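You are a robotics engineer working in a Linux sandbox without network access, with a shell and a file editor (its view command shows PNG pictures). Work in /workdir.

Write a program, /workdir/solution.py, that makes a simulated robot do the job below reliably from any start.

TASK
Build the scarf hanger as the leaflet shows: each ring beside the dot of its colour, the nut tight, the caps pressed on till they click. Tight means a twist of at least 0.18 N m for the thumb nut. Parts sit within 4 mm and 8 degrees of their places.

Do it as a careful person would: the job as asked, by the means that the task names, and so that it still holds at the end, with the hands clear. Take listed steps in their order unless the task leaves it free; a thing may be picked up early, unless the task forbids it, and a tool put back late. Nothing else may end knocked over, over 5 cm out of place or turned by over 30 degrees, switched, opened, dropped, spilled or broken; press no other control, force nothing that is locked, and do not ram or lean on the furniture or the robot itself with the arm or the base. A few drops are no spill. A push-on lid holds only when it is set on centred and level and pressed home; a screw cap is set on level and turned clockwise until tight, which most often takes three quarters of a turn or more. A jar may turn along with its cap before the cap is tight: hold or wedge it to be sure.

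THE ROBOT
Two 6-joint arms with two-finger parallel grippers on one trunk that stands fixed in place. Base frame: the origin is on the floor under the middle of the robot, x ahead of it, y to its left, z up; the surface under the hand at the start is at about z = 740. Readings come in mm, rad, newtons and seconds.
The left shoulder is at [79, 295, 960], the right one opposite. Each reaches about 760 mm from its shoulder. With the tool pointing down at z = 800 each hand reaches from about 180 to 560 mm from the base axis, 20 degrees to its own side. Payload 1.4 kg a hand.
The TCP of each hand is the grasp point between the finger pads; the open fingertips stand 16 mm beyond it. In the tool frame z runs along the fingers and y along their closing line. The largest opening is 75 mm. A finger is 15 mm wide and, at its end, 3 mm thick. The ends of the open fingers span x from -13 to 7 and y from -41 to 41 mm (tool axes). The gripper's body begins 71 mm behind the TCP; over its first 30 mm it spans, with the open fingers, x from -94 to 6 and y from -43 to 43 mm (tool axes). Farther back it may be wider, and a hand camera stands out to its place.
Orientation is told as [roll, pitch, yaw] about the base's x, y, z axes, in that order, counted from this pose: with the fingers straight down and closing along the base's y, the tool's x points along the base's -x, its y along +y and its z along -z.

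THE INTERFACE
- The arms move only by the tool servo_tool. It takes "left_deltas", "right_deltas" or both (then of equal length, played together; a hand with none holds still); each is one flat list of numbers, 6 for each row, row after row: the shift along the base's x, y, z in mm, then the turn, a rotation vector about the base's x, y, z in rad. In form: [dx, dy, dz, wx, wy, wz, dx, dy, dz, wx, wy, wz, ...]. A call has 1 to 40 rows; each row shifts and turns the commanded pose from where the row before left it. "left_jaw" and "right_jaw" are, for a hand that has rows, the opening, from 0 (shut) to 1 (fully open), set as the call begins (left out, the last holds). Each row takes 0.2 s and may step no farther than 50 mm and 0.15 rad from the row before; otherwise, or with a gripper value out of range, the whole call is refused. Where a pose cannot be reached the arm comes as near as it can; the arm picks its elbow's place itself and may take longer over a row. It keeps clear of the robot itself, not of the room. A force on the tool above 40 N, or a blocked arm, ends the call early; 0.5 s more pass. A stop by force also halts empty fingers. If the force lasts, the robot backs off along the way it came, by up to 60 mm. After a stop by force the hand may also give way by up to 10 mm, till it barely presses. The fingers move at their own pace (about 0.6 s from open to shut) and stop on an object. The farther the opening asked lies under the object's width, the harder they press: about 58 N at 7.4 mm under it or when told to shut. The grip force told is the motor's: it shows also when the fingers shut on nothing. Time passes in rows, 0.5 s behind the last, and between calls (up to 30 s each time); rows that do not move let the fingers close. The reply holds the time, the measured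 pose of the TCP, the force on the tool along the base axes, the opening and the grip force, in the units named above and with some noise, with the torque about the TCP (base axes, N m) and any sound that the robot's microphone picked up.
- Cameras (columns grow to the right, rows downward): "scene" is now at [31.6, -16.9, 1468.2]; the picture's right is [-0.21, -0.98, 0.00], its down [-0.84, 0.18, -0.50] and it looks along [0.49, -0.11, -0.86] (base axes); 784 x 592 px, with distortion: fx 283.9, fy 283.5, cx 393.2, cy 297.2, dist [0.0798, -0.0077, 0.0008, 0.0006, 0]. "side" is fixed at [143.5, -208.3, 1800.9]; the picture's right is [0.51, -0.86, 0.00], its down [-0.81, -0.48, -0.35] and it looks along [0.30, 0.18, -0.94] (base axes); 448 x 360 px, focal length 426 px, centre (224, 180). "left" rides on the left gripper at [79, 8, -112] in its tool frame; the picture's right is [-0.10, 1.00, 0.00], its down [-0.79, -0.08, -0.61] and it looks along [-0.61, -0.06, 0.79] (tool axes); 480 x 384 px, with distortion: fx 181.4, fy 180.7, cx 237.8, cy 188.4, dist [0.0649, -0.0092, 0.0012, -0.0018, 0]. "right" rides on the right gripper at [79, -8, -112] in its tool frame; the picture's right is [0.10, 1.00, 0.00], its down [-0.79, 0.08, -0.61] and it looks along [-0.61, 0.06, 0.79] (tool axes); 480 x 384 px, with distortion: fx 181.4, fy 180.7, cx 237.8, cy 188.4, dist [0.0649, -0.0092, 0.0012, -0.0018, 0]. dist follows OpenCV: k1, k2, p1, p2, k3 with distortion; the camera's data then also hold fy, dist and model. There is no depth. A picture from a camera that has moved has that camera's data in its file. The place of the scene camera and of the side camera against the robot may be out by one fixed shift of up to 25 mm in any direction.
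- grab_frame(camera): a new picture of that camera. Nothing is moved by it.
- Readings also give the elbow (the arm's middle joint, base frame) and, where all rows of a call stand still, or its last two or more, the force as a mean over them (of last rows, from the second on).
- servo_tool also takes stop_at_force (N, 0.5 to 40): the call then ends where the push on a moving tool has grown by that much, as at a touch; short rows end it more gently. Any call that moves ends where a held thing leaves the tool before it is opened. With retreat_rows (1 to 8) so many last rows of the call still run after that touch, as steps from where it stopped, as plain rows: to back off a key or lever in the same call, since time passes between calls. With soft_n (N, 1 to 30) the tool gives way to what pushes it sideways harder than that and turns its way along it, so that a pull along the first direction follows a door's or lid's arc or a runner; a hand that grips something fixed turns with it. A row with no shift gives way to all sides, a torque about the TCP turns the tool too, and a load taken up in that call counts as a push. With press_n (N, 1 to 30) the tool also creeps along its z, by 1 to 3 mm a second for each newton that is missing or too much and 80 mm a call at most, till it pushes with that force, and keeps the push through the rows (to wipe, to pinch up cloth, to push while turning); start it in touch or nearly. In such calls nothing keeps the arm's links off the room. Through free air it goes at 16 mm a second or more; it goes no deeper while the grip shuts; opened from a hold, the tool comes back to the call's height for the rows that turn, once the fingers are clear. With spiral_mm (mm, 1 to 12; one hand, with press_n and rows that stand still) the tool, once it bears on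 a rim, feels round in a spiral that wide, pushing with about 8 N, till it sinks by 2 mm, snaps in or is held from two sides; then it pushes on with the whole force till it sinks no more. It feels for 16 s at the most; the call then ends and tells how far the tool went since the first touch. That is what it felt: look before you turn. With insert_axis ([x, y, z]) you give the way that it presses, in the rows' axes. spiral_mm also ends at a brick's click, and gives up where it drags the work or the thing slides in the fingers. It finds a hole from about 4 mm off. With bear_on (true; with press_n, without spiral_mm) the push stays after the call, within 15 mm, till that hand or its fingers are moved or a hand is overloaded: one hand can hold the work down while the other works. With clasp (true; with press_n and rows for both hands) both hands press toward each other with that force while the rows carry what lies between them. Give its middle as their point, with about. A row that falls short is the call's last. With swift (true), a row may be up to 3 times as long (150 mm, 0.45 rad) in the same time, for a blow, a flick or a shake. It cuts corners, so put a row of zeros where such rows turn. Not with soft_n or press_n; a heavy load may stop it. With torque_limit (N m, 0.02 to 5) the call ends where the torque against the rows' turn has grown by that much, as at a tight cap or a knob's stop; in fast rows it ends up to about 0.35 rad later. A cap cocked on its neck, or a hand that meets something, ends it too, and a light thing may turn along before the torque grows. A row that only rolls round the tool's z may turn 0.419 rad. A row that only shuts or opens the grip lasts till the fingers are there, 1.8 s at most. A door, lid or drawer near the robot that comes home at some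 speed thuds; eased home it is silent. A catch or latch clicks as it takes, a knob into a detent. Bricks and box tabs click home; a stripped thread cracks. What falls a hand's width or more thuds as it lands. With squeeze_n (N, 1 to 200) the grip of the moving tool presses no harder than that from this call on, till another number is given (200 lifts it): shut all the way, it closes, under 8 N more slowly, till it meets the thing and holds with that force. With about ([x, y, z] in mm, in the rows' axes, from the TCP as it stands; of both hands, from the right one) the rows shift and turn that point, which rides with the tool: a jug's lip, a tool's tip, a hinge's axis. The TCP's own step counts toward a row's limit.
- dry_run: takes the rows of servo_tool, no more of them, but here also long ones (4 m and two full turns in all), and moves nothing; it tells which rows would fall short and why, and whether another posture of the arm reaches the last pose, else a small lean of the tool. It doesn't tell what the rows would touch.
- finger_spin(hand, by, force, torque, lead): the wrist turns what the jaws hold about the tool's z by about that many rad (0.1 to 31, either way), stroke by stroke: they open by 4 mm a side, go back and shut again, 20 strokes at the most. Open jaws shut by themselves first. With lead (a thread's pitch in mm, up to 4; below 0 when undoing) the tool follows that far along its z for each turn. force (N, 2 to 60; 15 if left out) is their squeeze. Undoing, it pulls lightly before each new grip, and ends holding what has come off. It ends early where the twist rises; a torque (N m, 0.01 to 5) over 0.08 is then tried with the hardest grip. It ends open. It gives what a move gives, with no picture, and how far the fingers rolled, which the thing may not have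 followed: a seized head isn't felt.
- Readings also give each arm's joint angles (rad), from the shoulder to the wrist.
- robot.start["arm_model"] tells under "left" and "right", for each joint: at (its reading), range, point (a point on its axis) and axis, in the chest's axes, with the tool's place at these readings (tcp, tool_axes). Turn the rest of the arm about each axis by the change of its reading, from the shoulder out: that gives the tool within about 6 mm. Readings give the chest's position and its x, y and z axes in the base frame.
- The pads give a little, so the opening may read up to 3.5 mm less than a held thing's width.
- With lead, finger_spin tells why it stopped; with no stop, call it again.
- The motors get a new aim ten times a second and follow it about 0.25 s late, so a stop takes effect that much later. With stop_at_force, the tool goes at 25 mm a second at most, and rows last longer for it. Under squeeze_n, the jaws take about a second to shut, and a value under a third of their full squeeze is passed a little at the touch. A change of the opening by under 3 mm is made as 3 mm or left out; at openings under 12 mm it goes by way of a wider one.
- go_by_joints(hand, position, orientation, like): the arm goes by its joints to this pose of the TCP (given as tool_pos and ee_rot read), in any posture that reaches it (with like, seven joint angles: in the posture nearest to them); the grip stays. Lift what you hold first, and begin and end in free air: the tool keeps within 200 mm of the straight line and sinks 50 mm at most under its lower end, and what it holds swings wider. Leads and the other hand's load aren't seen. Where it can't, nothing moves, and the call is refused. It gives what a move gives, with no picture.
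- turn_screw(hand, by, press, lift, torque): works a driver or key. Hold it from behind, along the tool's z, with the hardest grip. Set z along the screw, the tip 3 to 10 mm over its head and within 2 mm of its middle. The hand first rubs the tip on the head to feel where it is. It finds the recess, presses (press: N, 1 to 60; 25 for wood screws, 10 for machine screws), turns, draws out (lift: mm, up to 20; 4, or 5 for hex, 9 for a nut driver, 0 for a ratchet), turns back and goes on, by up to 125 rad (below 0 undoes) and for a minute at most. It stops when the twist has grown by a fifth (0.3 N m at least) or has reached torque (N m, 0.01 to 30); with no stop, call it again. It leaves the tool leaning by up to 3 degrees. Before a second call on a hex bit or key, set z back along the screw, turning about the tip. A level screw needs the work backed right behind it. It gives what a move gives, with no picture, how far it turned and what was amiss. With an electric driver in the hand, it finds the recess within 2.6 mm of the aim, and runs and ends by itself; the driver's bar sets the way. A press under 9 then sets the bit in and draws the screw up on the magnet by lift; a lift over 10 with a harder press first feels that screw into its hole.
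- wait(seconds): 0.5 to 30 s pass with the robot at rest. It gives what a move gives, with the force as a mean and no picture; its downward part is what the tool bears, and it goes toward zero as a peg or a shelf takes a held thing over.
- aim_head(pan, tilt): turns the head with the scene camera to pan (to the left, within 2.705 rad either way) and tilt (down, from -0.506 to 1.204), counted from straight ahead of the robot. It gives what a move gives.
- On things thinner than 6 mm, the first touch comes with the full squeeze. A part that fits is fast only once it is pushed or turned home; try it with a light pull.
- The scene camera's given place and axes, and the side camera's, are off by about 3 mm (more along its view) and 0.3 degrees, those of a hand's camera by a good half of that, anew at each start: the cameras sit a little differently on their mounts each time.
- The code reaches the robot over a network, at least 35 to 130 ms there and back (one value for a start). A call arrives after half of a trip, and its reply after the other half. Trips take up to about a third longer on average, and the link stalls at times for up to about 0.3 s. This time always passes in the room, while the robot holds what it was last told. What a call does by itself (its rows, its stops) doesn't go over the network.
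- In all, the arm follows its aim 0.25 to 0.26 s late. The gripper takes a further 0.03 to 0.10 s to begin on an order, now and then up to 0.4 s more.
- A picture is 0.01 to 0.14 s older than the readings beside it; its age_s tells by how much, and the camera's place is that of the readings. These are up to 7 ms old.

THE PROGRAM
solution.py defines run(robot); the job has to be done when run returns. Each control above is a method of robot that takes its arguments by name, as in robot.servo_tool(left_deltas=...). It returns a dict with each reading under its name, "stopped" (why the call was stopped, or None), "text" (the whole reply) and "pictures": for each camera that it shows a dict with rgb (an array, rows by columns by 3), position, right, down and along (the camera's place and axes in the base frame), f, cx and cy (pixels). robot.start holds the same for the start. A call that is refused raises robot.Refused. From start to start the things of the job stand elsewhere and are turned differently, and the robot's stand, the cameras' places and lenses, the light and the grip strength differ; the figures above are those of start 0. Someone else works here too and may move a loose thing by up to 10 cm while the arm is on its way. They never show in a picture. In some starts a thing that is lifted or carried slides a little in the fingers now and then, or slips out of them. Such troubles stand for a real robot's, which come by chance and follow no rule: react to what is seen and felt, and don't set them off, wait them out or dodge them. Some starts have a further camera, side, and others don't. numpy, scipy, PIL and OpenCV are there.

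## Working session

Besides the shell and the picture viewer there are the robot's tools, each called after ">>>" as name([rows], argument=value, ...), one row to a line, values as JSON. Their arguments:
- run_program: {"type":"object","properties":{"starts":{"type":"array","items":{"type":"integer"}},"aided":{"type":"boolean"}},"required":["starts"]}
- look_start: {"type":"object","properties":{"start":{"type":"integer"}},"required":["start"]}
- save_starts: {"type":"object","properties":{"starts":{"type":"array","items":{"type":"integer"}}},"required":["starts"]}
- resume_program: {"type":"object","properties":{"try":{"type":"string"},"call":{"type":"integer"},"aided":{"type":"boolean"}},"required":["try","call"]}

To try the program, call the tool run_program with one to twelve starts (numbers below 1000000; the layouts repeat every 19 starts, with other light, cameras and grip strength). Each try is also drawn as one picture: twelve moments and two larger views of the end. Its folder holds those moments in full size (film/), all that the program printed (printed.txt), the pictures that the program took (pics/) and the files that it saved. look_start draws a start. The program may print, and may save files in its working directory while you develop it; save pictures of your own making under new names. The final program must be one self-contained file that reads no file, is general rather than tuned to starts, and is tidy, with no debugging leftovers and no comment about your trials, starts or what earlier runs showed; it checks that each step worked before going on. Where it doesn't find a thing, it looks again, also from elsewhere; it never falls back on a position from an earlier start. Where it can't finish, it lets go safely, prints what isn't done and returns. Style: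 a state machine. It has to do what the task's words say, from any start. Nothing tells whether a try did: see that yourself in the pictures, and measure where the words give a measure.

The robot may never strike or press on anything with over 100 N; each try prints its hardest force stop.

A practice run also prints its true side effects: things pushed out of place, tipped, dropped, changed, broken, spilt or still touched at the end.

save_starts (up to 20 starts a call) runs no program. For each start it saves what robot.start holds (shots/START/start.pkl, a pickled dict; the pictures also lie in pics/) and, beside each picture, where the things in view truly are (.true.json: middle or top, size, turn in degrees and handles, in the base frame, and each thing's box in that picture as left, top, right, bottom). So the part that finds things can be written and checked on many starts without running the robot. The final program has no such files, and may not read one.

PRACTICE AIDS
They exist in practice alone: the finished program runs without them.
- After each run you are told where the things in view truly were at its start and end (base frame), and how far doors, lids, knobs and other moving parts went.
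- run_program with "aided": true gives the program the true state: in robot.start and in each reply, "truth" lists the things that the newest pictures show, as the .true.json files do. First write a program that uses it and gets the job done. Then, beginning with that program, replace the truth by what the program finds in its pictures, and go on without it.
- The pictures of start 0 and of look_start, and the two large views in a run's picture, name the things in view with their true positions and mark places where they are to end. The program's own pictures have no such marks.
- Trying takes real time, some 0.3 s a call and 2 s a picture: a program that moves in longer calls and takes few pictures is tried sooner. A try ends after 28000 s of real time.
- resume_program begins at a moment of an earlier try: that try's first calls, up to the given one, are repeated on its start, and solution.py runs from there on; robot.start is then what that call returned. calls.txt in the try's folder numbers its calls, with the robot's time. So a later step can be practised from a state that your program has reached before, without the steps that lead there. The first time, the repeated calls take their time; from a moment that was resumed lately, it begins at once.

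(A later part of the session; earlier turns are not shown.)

>>> look_start(start=10)

```text
time: 0.0
left_tool_pos: [332.7, 290.7, 956.0]
left_ee_rot: [-0.004, 0.007, 0.0]
left_ft_force: [-0.2, 0.1, 0.6]
left_torque: [0.0, -0.01, 0.01]
left_grip_width: 74.9
left_grip_force: 0.0
left_joint angles: [0.028, 0.182, 0.0, 1.724, 1.243, 1.567, 0.028]
left_elbow: [126.9, 297.9, 1219.9]
right_tool_pos: [298.4, -404.6, 953.0]
right_ee_rot: [-0.014, -0.002, -0.001]
right_ft_force: [-0.3, 0.7, 0.2]
right_torque: [0.02, -0.02, -0.01]
right_grip_width: 74.9
right_grip_force: 0.0
right_joint angles: [-0.347, 0.112, 0.0, 1.815, 1.21, 1.583, -0.346]
right_elbow: [106.0, -316.9, 1222.0]
chest position: [-0.0, 0.1, 960.0]
chest axes: [[1.0, 0.0, 0.0], [0.0, 1.0, 0.0], [0.0, 0.0, 1.0]]
head pan, tilt: [-0.037, 1.073]
pictures: runs/002_start10/pics/000_scene.png, runs/002_start10/pics/000_right.png, runs/002_start10/pics/000_left.png, runs/002_start10/pics/000_side.png
```

View /workdir/runs/002_start10/pics/000_scene.png

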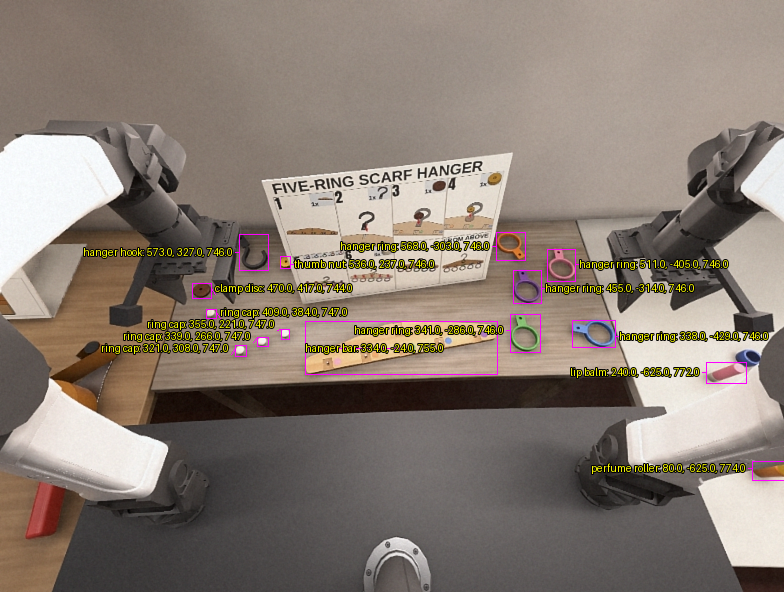

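```bash
cd /workdir; python3 -c "
import cv2
im=cv2.imread('shots/10/pics/000_scene.png')
cv2.imwrite('tmp/a.png',cv2.resize(im[140:390,240:530],None,fx=5,fy=5,interpolation=cv2.INTER_CUBIC))"
```

```text
(no output)
```

View /workdir/tmp/a.png

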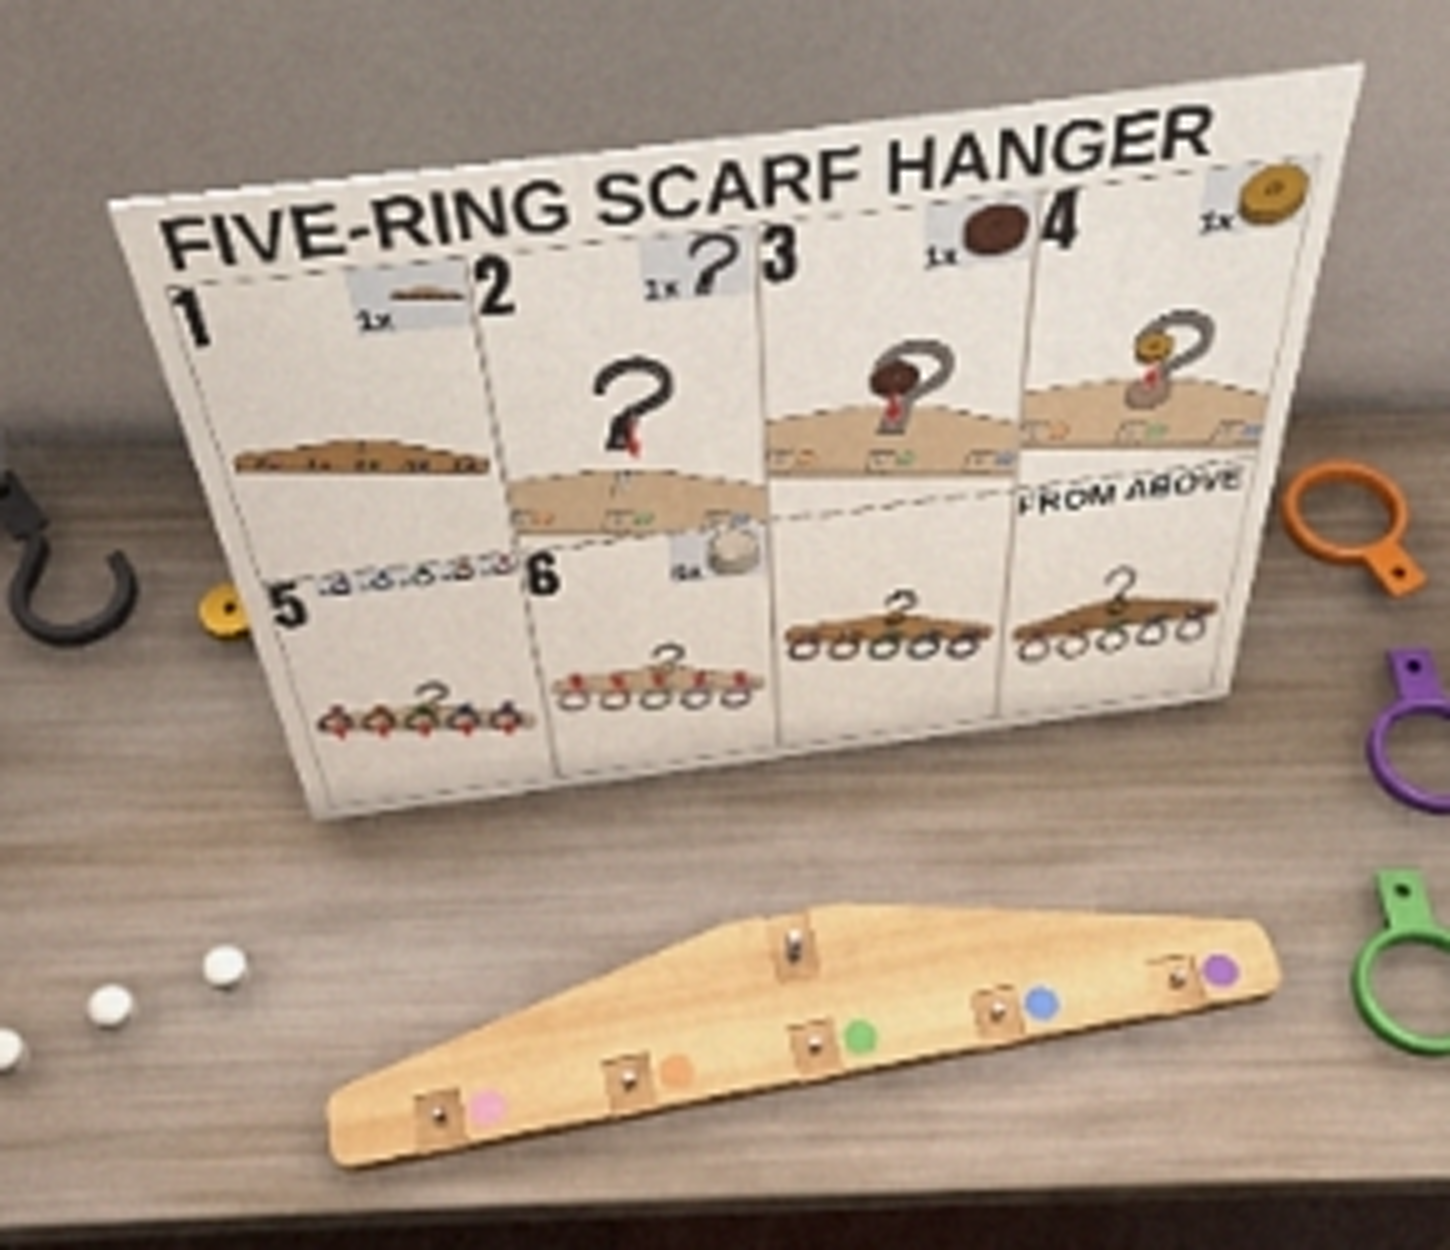

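```bash
cd /workdir; cat > kin.py <<'E'
import numpy as np, pickle
from scipy.spatial.transform import Rotation as Rot
R0=np.diag([-1.,1.,-1.])
def rot(v): return Rot.from_rotvec(v).as_matrix()
class Chain:
    def __init__(s,m,chest):
        s.at=np.array(m['at']);s.rng=np.array(m['range']);s.pt=np.array(m['point'])+chest;s.ax=np.array(m['axis'])
        s.tcp=np.array(m['tcp'])+chest;s.R=np.array(m['tool_axes']).T
    def fk(s,q):
        R=np.eye(3);t=np.zeros(3);P=[];A=[]
        for i in range(7):
            P.append(R@s.pt[i]+t);A.append(R@s.ax[i])
            if i==2: continue
            Ri=rot(s.ax[i]/np.linalg.norm(s.ax[i])*(q[i]-s.at[i]))
            t=t+R@(s.pt[i]-Ri@s.pt[i]);R=R@Ri
        return R@s.tcp+t,R@s.R,np.array(P),np.array(A)
if __name__=='__main__':
    d=pickle.load(open('shots/0/start.pkl','rb'))
    np.set_printoptions(precision=2,suppress=True)
    for h in('left','right'):
        c=Chain(d['arm_model'][h],np.array(d['chest position']))
        p,R,P,A=c.fk([0,0,0,np.pi/2,np.pi/2,np.pi/2,0])
        print(h,p,'\n',R,'\n',P,'\n',A)
E
python3 kin.py
cat > solution.py <<'E'
import numpy as np, pickle
from scipy.spatial.transform import Rotation as Rot
R0=np.diag([-1.,1.,-1.])
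def ori(r,p,y): return Rot.from_euler('xyz',np.radians([r,p,y])).as_matrix()@R0
def run(robot):
    st=robot.start
    cmd={h:(np.array(st[h+'_tool_pos']),Rot.from_euler('xyz',st[h+'_ee_rot']).as_matrix()@R0) for h in('left','right')}
    log=[]
    def go(h,p,R,**k):
        p=np.array(p,float);p0,Q=cmd[h]
        w=Rot.from_matrix(R@Q.T).as_rotvec();d=p-p0
        n=int(max(np.linalg.norm(d)/30,np.linalg.norm(w)/0.1))+1
        rows=list(np.r_[d,w]/n)*n+[0.]*12
        r=getattr(robot,'servo_tool')(**{h+'_deltas':[float(x) for x in rows]},**k)
        cmd[h]=(p,R)
        print(h,'cmd',p,np.round(Rot.from_matrix(R@R0).as_euler('xyz'),3),'got',r[h+'_tool_pos'],r[h+'_ee_rot'],r[h+'_ft_force'],r['stopped'],list(r['pictures']))
        log.append(r)
        return r
    def snap(c):
        r=robot.grab_frame(camera=c);log.append(r);return r
    r=go('left',(330,150,900),ori(0,0,0)); print(r['text'])
    r=go('left',(400,80,900),ori(0,-30,-15)); r=snap('left'); print(r['text'],r.keys())
    r=go('left',(400,0,880),ori(0,-35,-10)); r=snap('left')
    r=go('left',(350,0,830),ori(0,20,-10)); r=snap('left')
    r=go('left',(350,0,795),ori(0,0,0)); r=snap('left')
    r=go('left',(350,60,795),ori(0,0,-60)); r=snap('left')
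    r=go('left',(350,150,850),ori(0,0,0));
    r=go('left',(345,245,780),ori(0,0,0)); r=snap('left')
    r=go('left',(480,400,780),ori(0,0,0)); r=snap('left')
    r=go('left',(540,300,790),ori(0,0,0)); r=snap('left')
    r=go('left',(400,300,900),ori(0,0,0))
    r=go('right',(350,-290,790),ori(0,0,0)); r=snap('right')
    r=go('right',(340,-420,780),ori(0,0,0)); r=snap('right')
    r=go('right',(450,-350,850),ori(0,20,0)); r=snap('right')
    r=snap('scene')
    pickle.dump(log,open('log.pkl','wb'))
E
```

```text
left [ 280.86  299.99 1043.69] 
 [[-1.  0. -0.]
 [ 0.  1.  0.]
 [ 0.  0. -1.]] 
 [[  59.9   300.    919.1 ]
 [  79.91  299.94  960.  ]
 [  79.91  299.94  960.  ]
 [  79.92  299.96 1223.98]
 [ 324.93  299.92 1284.01]
 [ 364.41  300.04 1209.97]
 [ 324.89  300.04 1174.71]] 
 [[ 0.  0. -1.]
 [ 0.  1.  0.]
 [ 0.  0.  0.]
 [ 0.  1.  0.]
 [ 0.  1. -0.]
 [ 1. -0. -0.]
 [ 0. -0.  1.]]
right [ 280.96 -300.   1043.69] 
 [[-1.  0. -0.]
 [ 0.  1.  0.]
 [ 0.  0. -1.]] 
 [[  59.9  -300.    919.1 ]
 [  79.89 -299.97  960.  ]
 [  79.89 -299.97  960.  ]
 [  79.88 -299.99 1223.98]
 [ 324.96 -300.01 1284.  ]
 [ 364.36 -300.   1210.03]
 [ 324.95 -300.03 1174.69]] 
 [[ 0.  0.  1.]
 [-0.  1.  0.]
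 [ 0.  0.  0.]
 [-0.  1. -0.]
 [-0.  1. -0.]
 [-1. -0.  0.]
 [-0.  0. -1.]]
```

>>> run_program(starts=[10], aided=true)

```text
start 10: the program ran to its end; ended at 34 s after 26 calls; force stops 0; side effects: none; picture: runs/003_start10/film.png
truly, at the start (base frame, mm): hanger bar middle [334.0, -24.0, 755.0], turned -81.0 degrees; hanger ring middle [511.0, -405.0, 746.0], turned -94.0 degrees; hanger ring middle [568.0, -303.0, 746.0], turned 113.0 degrees; hanger ring middle [341.0, -286.0, 746.0], turned -88.0 degrees; hanger ring middle [338.0, -429.0, 746.0], turned -15.0 degrees; hanger ring middle [455.0, -314.0, 746.0], turned -87.0 degrees; hanger hook middle [573.0, 327.0, 746.0], turned 125.0 degrees; clamp disc middle [470.0, 417.0, 744.0], turned -49.0 degrees; thumb nut middle [536.0, 237.0, 746.0], turned 165.0 degrees; ring cap middle [339.0, 266.0, 747.0], turned -72.0 degrees; ring cap middle [355.0, 221.0, 747.0], turned 98.0 degrees; ring cap middle [321.0, 308.0, 747.0], turned -54.0 degrees; ring cap middle [409.0, 384.0, 747.0], turned -38.0 degrees; ring cap middle [466.0, 353.0, 747.0], turned -103.0 degrees; lip balm middle [240.0, -625.0, 772.0], turned -90.0 degrees; perfume roller middle [80.0, -625.0, 774.0], turned -90.0 degrees
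truly, at the end (base frame, mm): hanger bar middle [334.0, -24.0, 755.0], turned -81.0 degrees; hanger ring middle [511.0, -405.0, 746.0], turned -94.0 degrees; hanger ring middle [568.0, -303.0, 746.0], turned 113.0 degrees; hanger ring middle [341.0, -286.0, 746.0], turned -88.0 degrees; hanger ring middle [338.0, -429.0, 746.0], turned -15.0 degrees; hanger ring middle [455.0, -314.0, 746.0], turned -87.0 degrees; hanger hook middle [573.0, 327.0, 746.0], turned 125.0 degrees; clamp disc middle [470.0, 417.0, 744.0], turned -49.0 degrees; thumb nut middle [536.0, 237.0, 746.0], turned 165.0 degrees; ring cap middle [339.0, 266.0, 747.0], turned -72.0 degrees; ring cap middle [431.0, 227.0, 747.0], turned 97.0 degrees; ring cap middle [321.0, 308.0, 747.0], turned -54.0 degrees; ring cap middle [409.0, 384.0, 747.0], turned -38.0 degrees; ring cap middle [466.0, 353.0, 747.0], turned -103.0 degrees; leaflet middle [512.0, -10.0, 888.0], turned -83.0 degrees; lip balm middle [240.0, -625.0, 772.0], turned -90.0 degrees
8, 150.2, 900.5] [0.0, 0.002, -0.004] [0.4, 1.4, 0.5] None []
time: 2.2
left_tool_pos: [329.8, 150.2, 900.5]
left_ee_rot: [0.0, 0.002, -0.004]
left_ft_force: [0.4, 1.4, 0.5]
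left_mean force: [-1.06, 0.39, -0.48]
left_torque: [0.0, 0.03, 0.01]
left_grip_width: 74.9
left_grip_force: 0.0
left_joint angles: [0.445, 0.33, 0.0, 1.758, 1.056, 1.569, 0.442]
left_elbow: [155.0, 255.1, 1209.8]
right_tool_pos: [298.4, -404.7, 953.0]
right_ee_rot: [-0.014, -0.002, -0.001]
right_ft_force: [0.1, 1.2, -0.4]
right_mean force: [-0.2, 0.26, -0.13]
right_torque: [0.0, 0.0, 0.01]
right_grip_width: 74.9
right_grip_force: 0.0
right_joint angles: [-0.347, 0.112, 0.0, 1.815, 1.21, 1.583, -0.346]
right_elbow: [106.0, -316.9, 1222.0]
left joints allow a turn about the tool's z of: [2.618, -1.571]
chest position: [-0.0, 0.1, 960.0]
chest axes: [[1.0, 0.0, 0.0], [0.0, 1.0, 0.0], [0.0, 0.0, 1.0]]
head pan, tilt: [-0.037, 1.073]
left cmd [400.  80. 900.] [-0.    -0.524 -0.262] got [398.7, 80.0, 899.6] [-0.002, -0.518, -0.26] [0.8, -0.6, 0.3] None []
taken dict_keys(['stopped', 'text', 'taken', 'truth', 'pictures'])
left cmd [400.   0. 880.] [ 0.    -0.611 -0.175] got [397.9, -0.1, 882.7] [-0.001, -0.609, -0.175] [-0.6, -1.0, -0.3] None []
left cmd [350.   0. 830.] [-0.     0.349 -0.175] got [351.7, -2.6, 835.6] [-0.003, 0.283, -0.183] [4.1, -4.2, 0.6] None []
left cmd [350.   0. 795.] [0. 0. 0.] got [352.3, 1.5, 793.7] [0.0, -0.047, -0.003] [0.5, -0.7, -0.2] None []
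left cmd [350.  60. 795.] [ 0.     0.    -1.047] got [351.7, 62.0, 795.8] [-0.004, -0.044, -1.042] [0.7, -0.3, -0.1] None []
left cmd [350. 150. 850.] [0. 0. 0.] got [351.1, 149.8, 849.2] [0.002, -0.043, -0.007] [-0.1, -0.5, -0.1] None []
left cmd [345. 245. 780.] [0. 0. 0.] got [348.0, 247.9, 781.4] [0.007, -0.054, 0.0] [0.8, 0.3, -0.3] None []
left cmd [480. 400. 780.] [0. 0. 0.] got [480.1, 402.6, 784.9] [0.004, -0.052, 0.002] [0.7, -0.1, 0.9] None []
left cmd [540. 300. 790.] [0. 0. 0.] got [504.4, 323.2, 810.7] [-0.006, 0.089, 0.047] [-4.9, 3.6, 1.9] None []
left cmd [400. 300. 900.] [0. 0. 0.] got [404.7, 301.3, 900.6] [-0.003, -0.054, -0.002] [1.1, 0.0, 0.1] None []
right cmd [ 350. -290.  790.] [0. 0. 0.] got [349.1, -289.9, 790.2] [-0.002, 0.006, 0.0] [-1.9, -0.5, -0.2] None []
right cmd [ 340. -420.  780.] [0. 0. 0.] got [341.6, -420.6, 780.8] [-0.009, -0.002, -0.002] [-0.2, 0.8, 0.1] None []
right cmd [ 450. -350.  850.] [0.    0.349 0.   ] got [440.2, -356.5, 845.9] [0.0, 0.316, -0.005] [-7.1, 1.6, 0.1] None []
```

View /workdir/runs/003_start10/film.png

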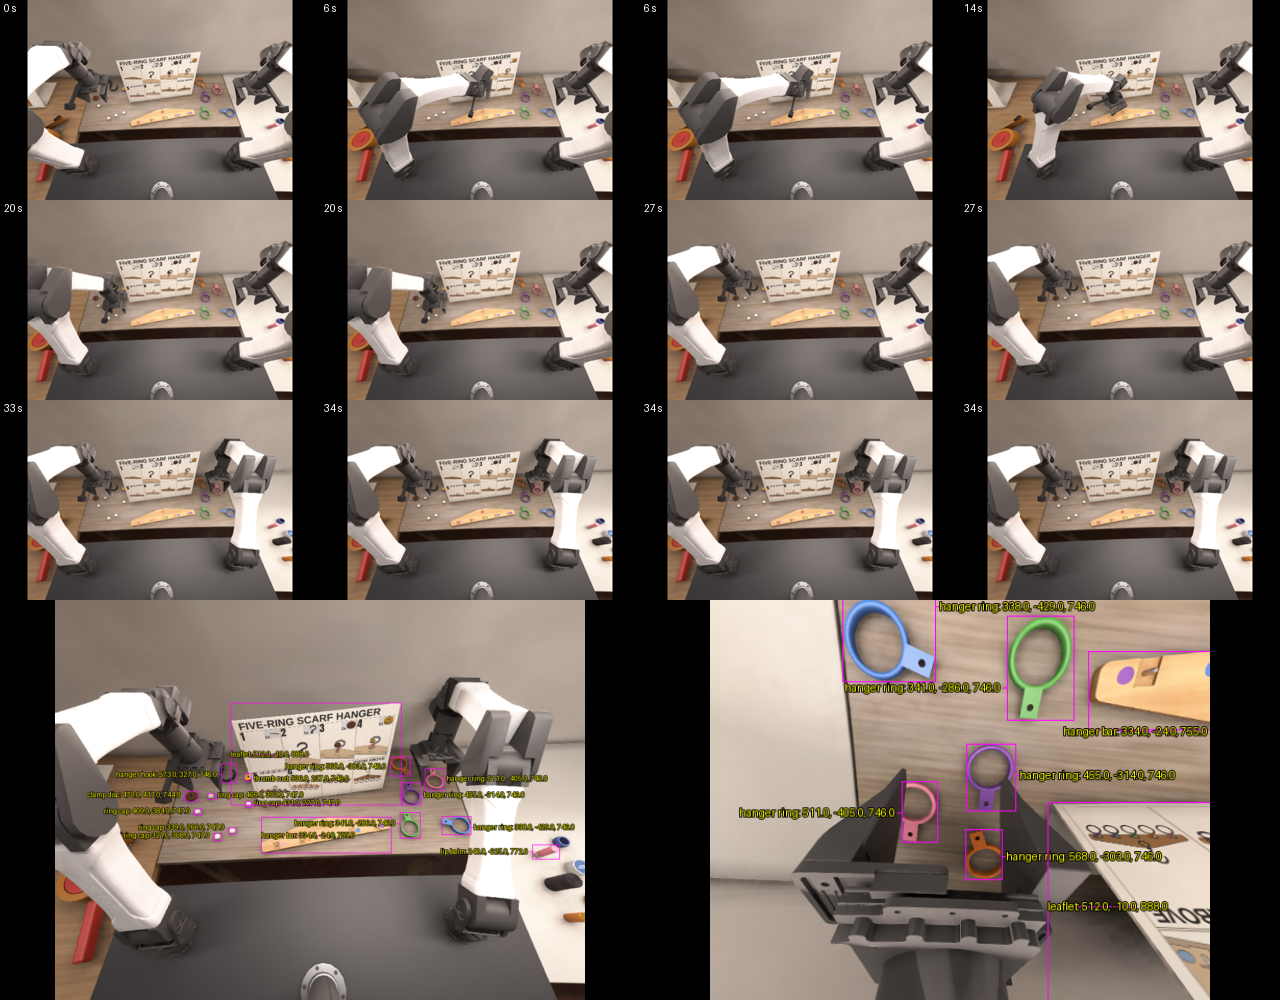

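```bash
cd /workdir; ls -R runs/003_start10 | head -80; cat runs/003_start10/calls.txt | cut -c1-200 | head -30
```

```text
runs/003_start10:
calls.txt
film
film.png
log.pkl
pics
printed.txt
solution.py

runs/003_start10/film:
00_0s.png
01_6s.png
02_6s.png
03_14s.png
04_20s.png
05_20s.png
06_27s.png
07_27s.png
08_33s.png
09_34s.png
10_34s.png
11_34s.png

runs/003_start10/pics:
000_left.json
000_left.png
000_right.json
000_right.png
000_scene.json
000_scene.png
000_side.json
000_side.png
003_left.json
003_left.png
006_left.json
006_left.png
008_left.json
008_left.png
010_left.json
010_left.png
013_left.json
013_left.png
017_left.json
017_left.png
019_left.json
019_left.png
021_left.json
021_left.png
025_right.json
025_right.png
027_right.json
027_right.png
030_right.json
030_right.png
031_scene.json
031_scene.png
1 2.2 s servo_tool
2 4.5 s servo_tool
3 4.7 s grab_frame
4 6.3 s servo_tool
5 6.5 s grab_frame
6 9.1 s servo_tool
7 9.3 s grab_frame
8 11.1 s servo_tool
9 11.2 s grab_frame
10 14.5 s servo_tool
11 14.6 s grab_frame
12 17.9 s servo_tool
13 19.7 s servo_tool
14 19.9 s grab_frame
15 22.3 s servo_tool
16 22.4 s grab_frame
17 24.3 s servo_tool
18 24.4 s grab_frame
19 26.6 s servo_tool
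20 29.1 s servo_tool
21 29.2 s grab_frame
22 31.2 s servo_tool
23 31.4 s grab_frame
24 33.2 s servo_tool
25 33.4 s grab_frame
26 33.5 s grab_frame
```

```bash
cd /workdir; cat > mont.py <<'E'
import cv2,sys,numpy as np
def mont(files,out,cols=3,scale=1.0,crop=None):
    ims=[]
    for f in files:
        im=cv2.imread(f) if isinstance(f,str) else f
        if crop: im=im[crop[1]:crop[3],crop[0]:crop[2]]
        im=cv2.resize(im,None,fx=scale,fy=scale,interpolation=cv2.INTER_CUBIC)
        if ims and im.shape!=ims[0].shape: im=cv2.resize(im,ims[0].shape[1::-1])
        if isinstance(f,str): cv2.putText(im,f.split('/')[-1][:-4],(3,14),0,0.5,(0,255,255),1)
        ims.append(im)
    while len(ims)%cols: ims.append(np.zeros_like(ims[0]))
    cv2.imwrite(out,np.vstack([np.hstack(ims[i:i+cols]) for i in range(0,len(ims),cols)]))
if __name__=='__main__':
    cols=int(sys.argv[1]);scale=float(sys.argv[2]);crop=None;f=sys.argv[3:]
    if ',' in f[0]: crop=[int(x) for x in f[0].split(',')];f=f[1:]
    mont(f,'tmp/a.png',cols,scale,crop)
E
cd runs/003_start10/pics; P=$PWD; cd /workdir; python3 mont.py 2 1.7 $P/003_left.png $P/006_left.png $P/008_left.png $P/010_left.png; cp tmp/a.png tmp/b.png;  python3 mont.py 2 1.7 $P/013_left.png $P/017_left.png $P/019_left.png $P/021_left.png $P/025_right.png $P/027_right.png
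```

```text
(no output)
```

View /workdir/tmp/b.png

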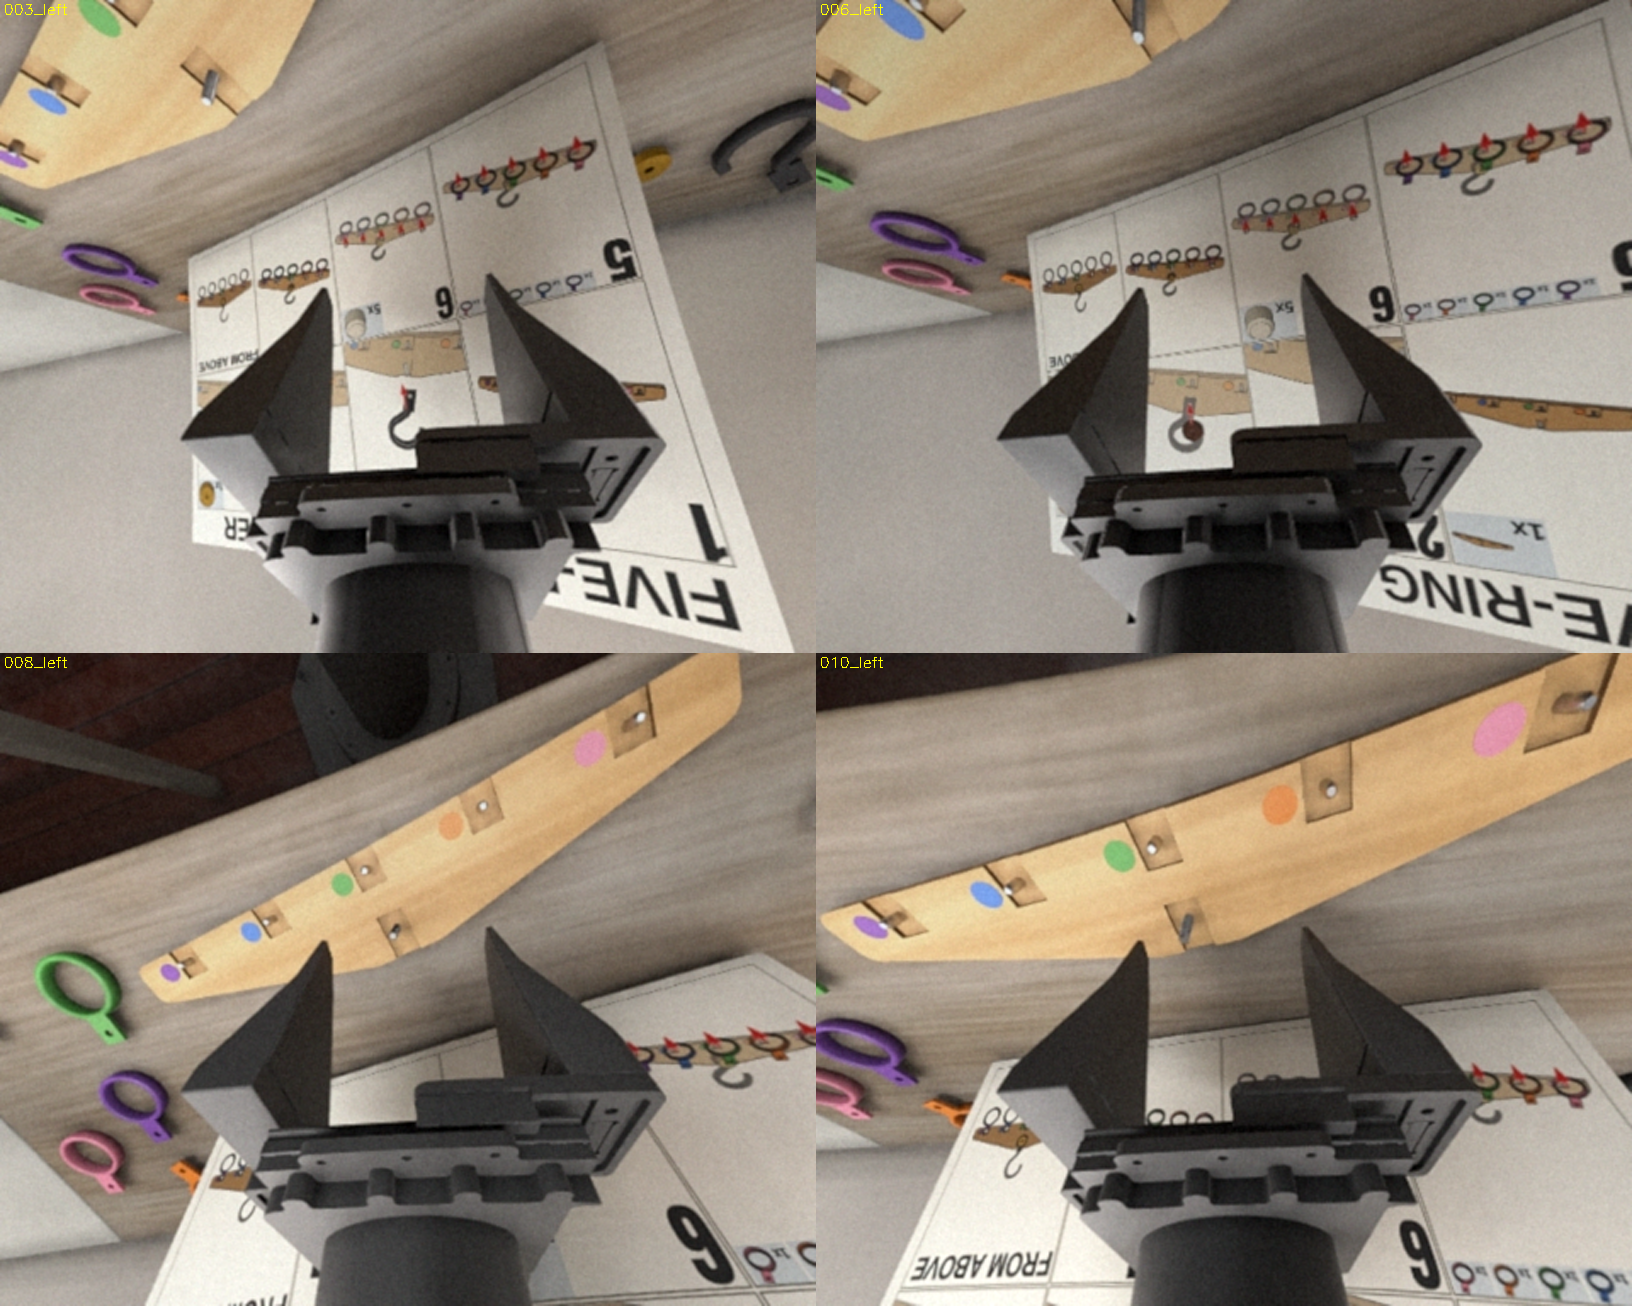

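View /workdir/tmp/a.png

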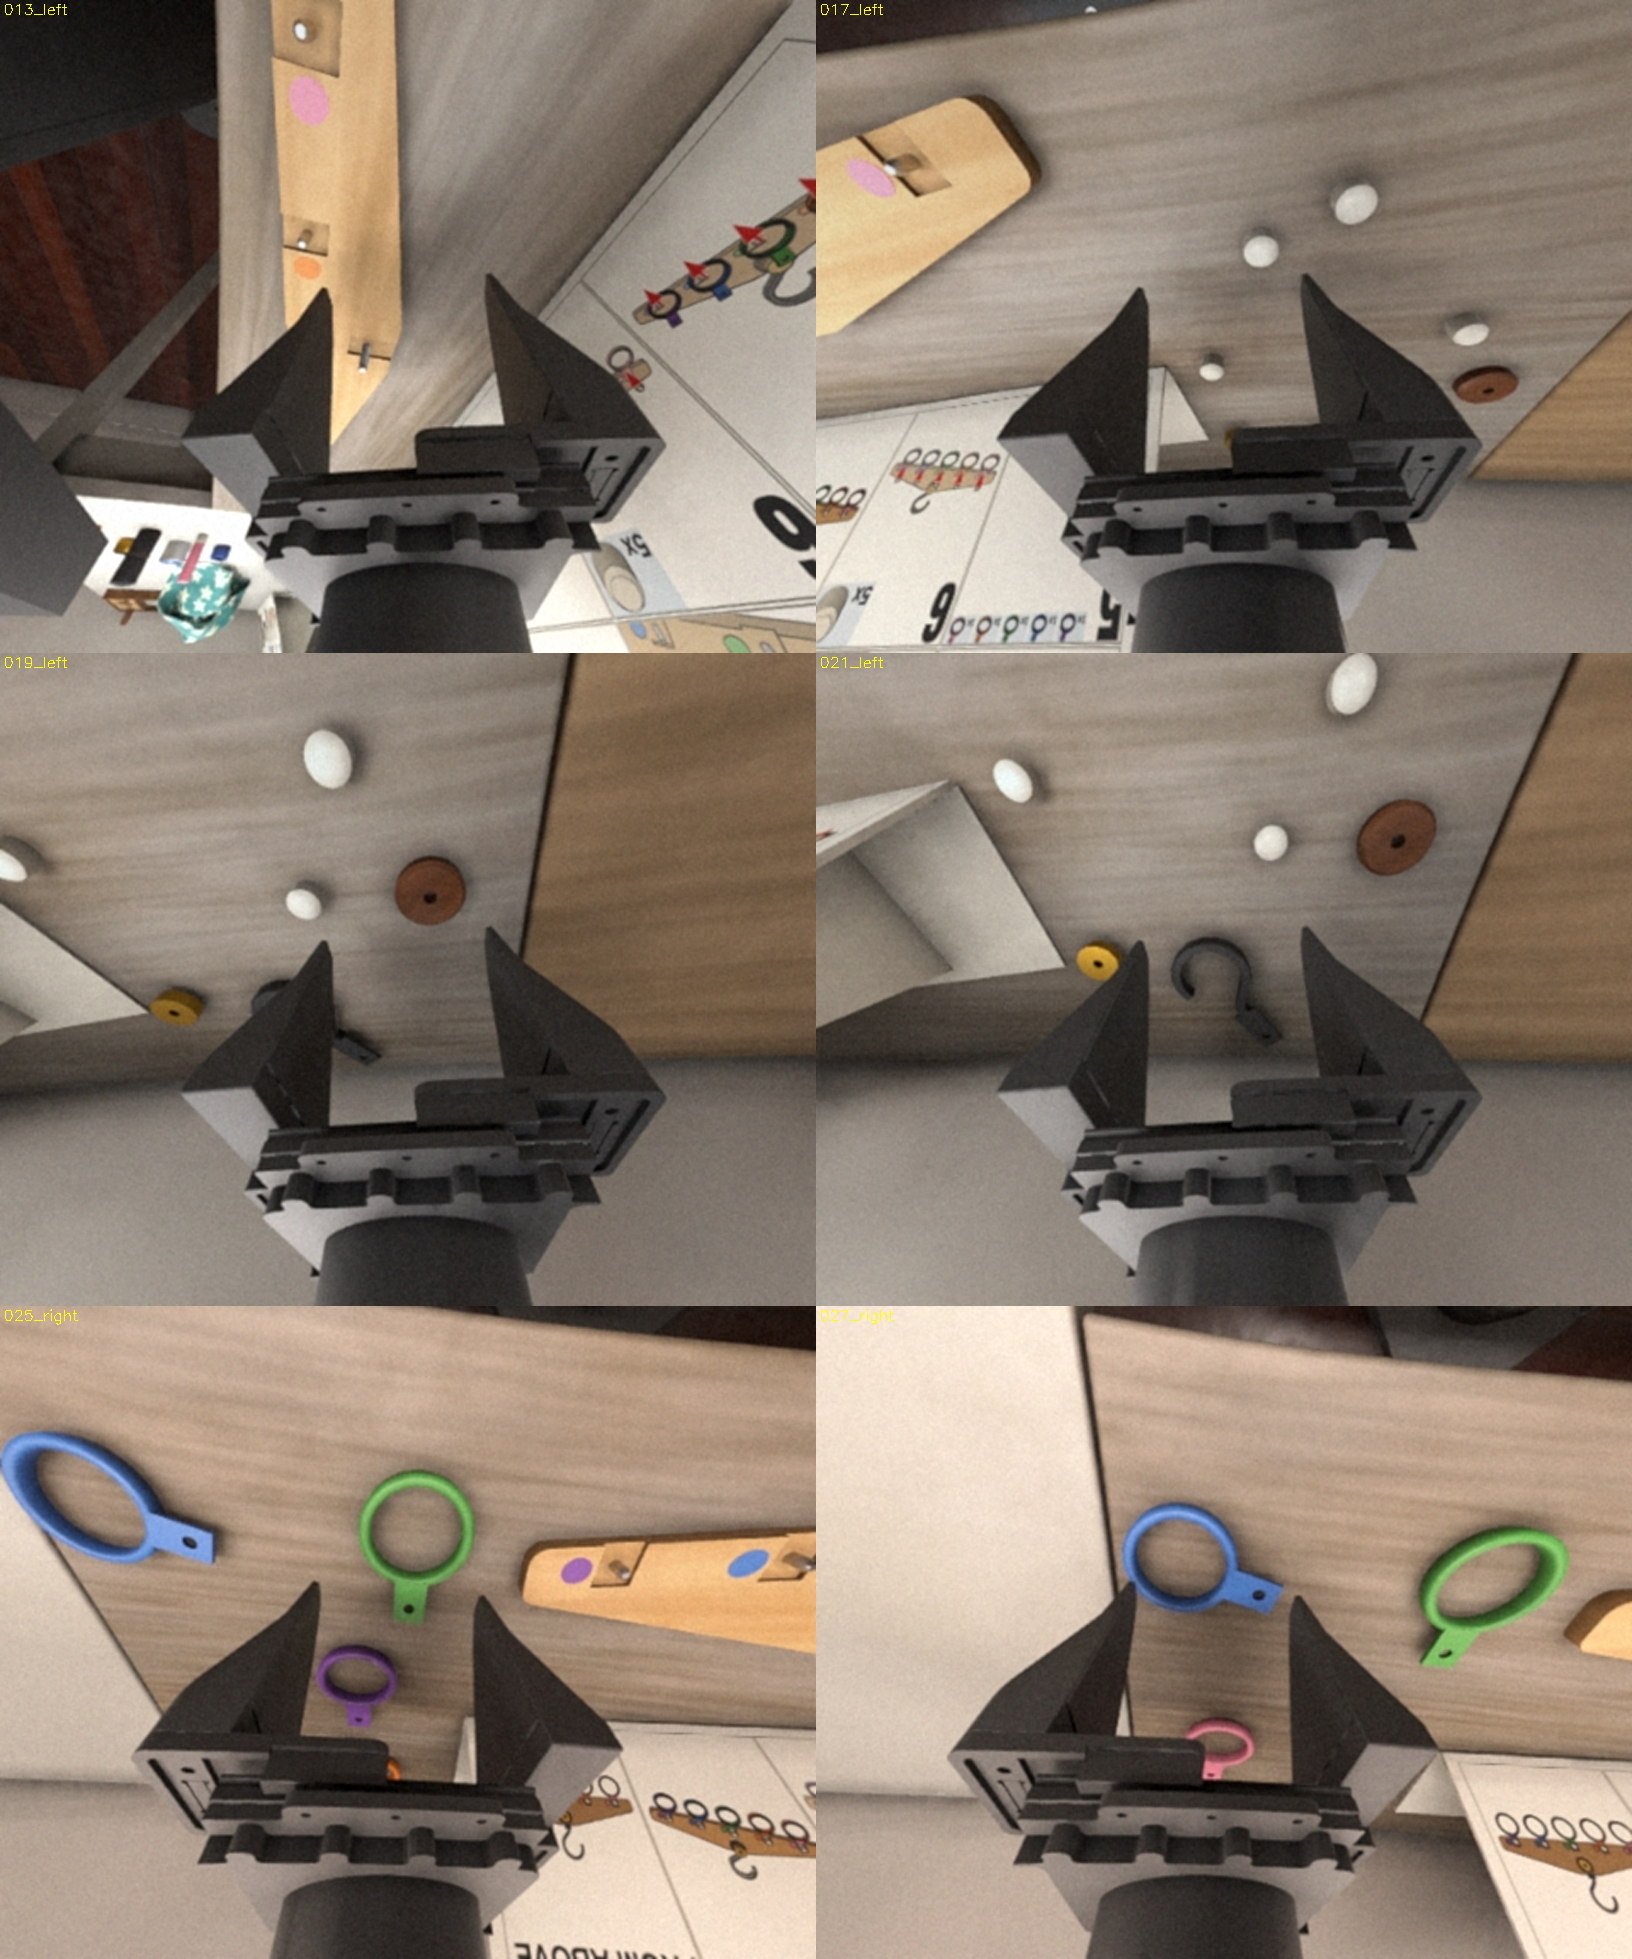

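```bash
cd /workdir; cat > dev.py <<'E'
import numpy as np, cv2, pickle, json
from scipy.spatial.transform import Rotation as Rot
np.set_printoptions(precision=2,suppress=True,linewidth=170)
R0=np.diag([-1.,1.,-1.])
def rot(v): return Rot.from_rotvec(v).as_matrix()
def rz(a): return rot([0,0,a])
class Cam:
    def __init__(s,p):
        s.rgb=p['rgb'];s.p=np.array(p['position'],float)
        R=np.array([p['right'],p['down'],p['along']],float).T
        u,_,v=np.linalg.svd(R);s.R=u@v
        s.K=np.array([[p['f'],0,p['cx']],[0,p.get('fy',p['f']),p['cy']],[0,0,1.]]);s.d=np.array(p.get('dist',[0]*5),float)
    def px(s,c):
        x=c[...,0]/c[...,2];y=c[...,1]/c[...,2];r=x*x+y*y;k1,k2,p1,p2,_=s.d
        g=1+k1*r+k2*r*r
        return np.stack([s.K[0,0]*(x*g+2*p1*x*y+p2*(r+2*x*x))+s.K[0,2],s.K[1,1]*(y*g+p1*(r+2*y*y)+2*p2*x*y)+s.K[1,2]],-1)
    def proj(s,P): return s.px((np.asarray(P,float)-s.p)@s.R)
    def ray(s,uv):
        u=cv2.undistortPointsIter(np.asarray(uv,float).reshape(-1,1,2),s.K,s.d,None,None,(3,30,1e-9)).reshape(-1,2)
        return np.c_[u,np.ones(len(u))]@s.R.T
    def plane(s,uv,z):
        r=s.ray(uv);return s.p+r*((z-s.p[2])/r[:,2:3])
def rectify(c,org,yaw,z,xr,yr,k):
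    X,Y=np.meshgrid(np.arange(xr[0],xr[1],1/k),np.arange(yr[1],yr[0],-1/k))
    P=np.stack([X,Y,0*X],-1)@rz(yaw).T+[org[0],org[1],z]
    uv=c.proj(P).astype(np.float32)
    return cv2.remap(c.rgb[...,::-1].copy(),uv[...,0],uv[...,1],cv2.INTER_CUBIC)
E
python3 - <<'E'
from dev import *
L=pickle.load(open('runs/003_start10/log.pkl','rb'))
C=[(list(r['pictures'])[0],Cam(list(r['pictures'].values())[0])) for r in L if r['pictures']]
ims=[rectify(C[i][1],(334,-24),np.radians(-81),752,(-230,230),(-60,60),3) for i in (2,3,4,11)]
cv2.imwrite('tmp/a.png',np.vstack(ims))
print([r for r in L if r['pictures']][2]['truth'][:2])
E
```

```text
[{'name': 'hanger bar', 'centre': [334.0, -24.0, 755.0], 'size': [400.0, 75.0, 31.0], 'yaw': -81.0, 'tilt': 0, 'foot_top_z': [740.0, 771.0]}, {'name': 'hanger ring', 'centre': [511.0, -405.0, 746.0], 'size': [58.0, 82.0, 11.0], 'yaw': -94.0, 'tilt': 0, 'foot_top_z': [740.0, 751.0]}]
```

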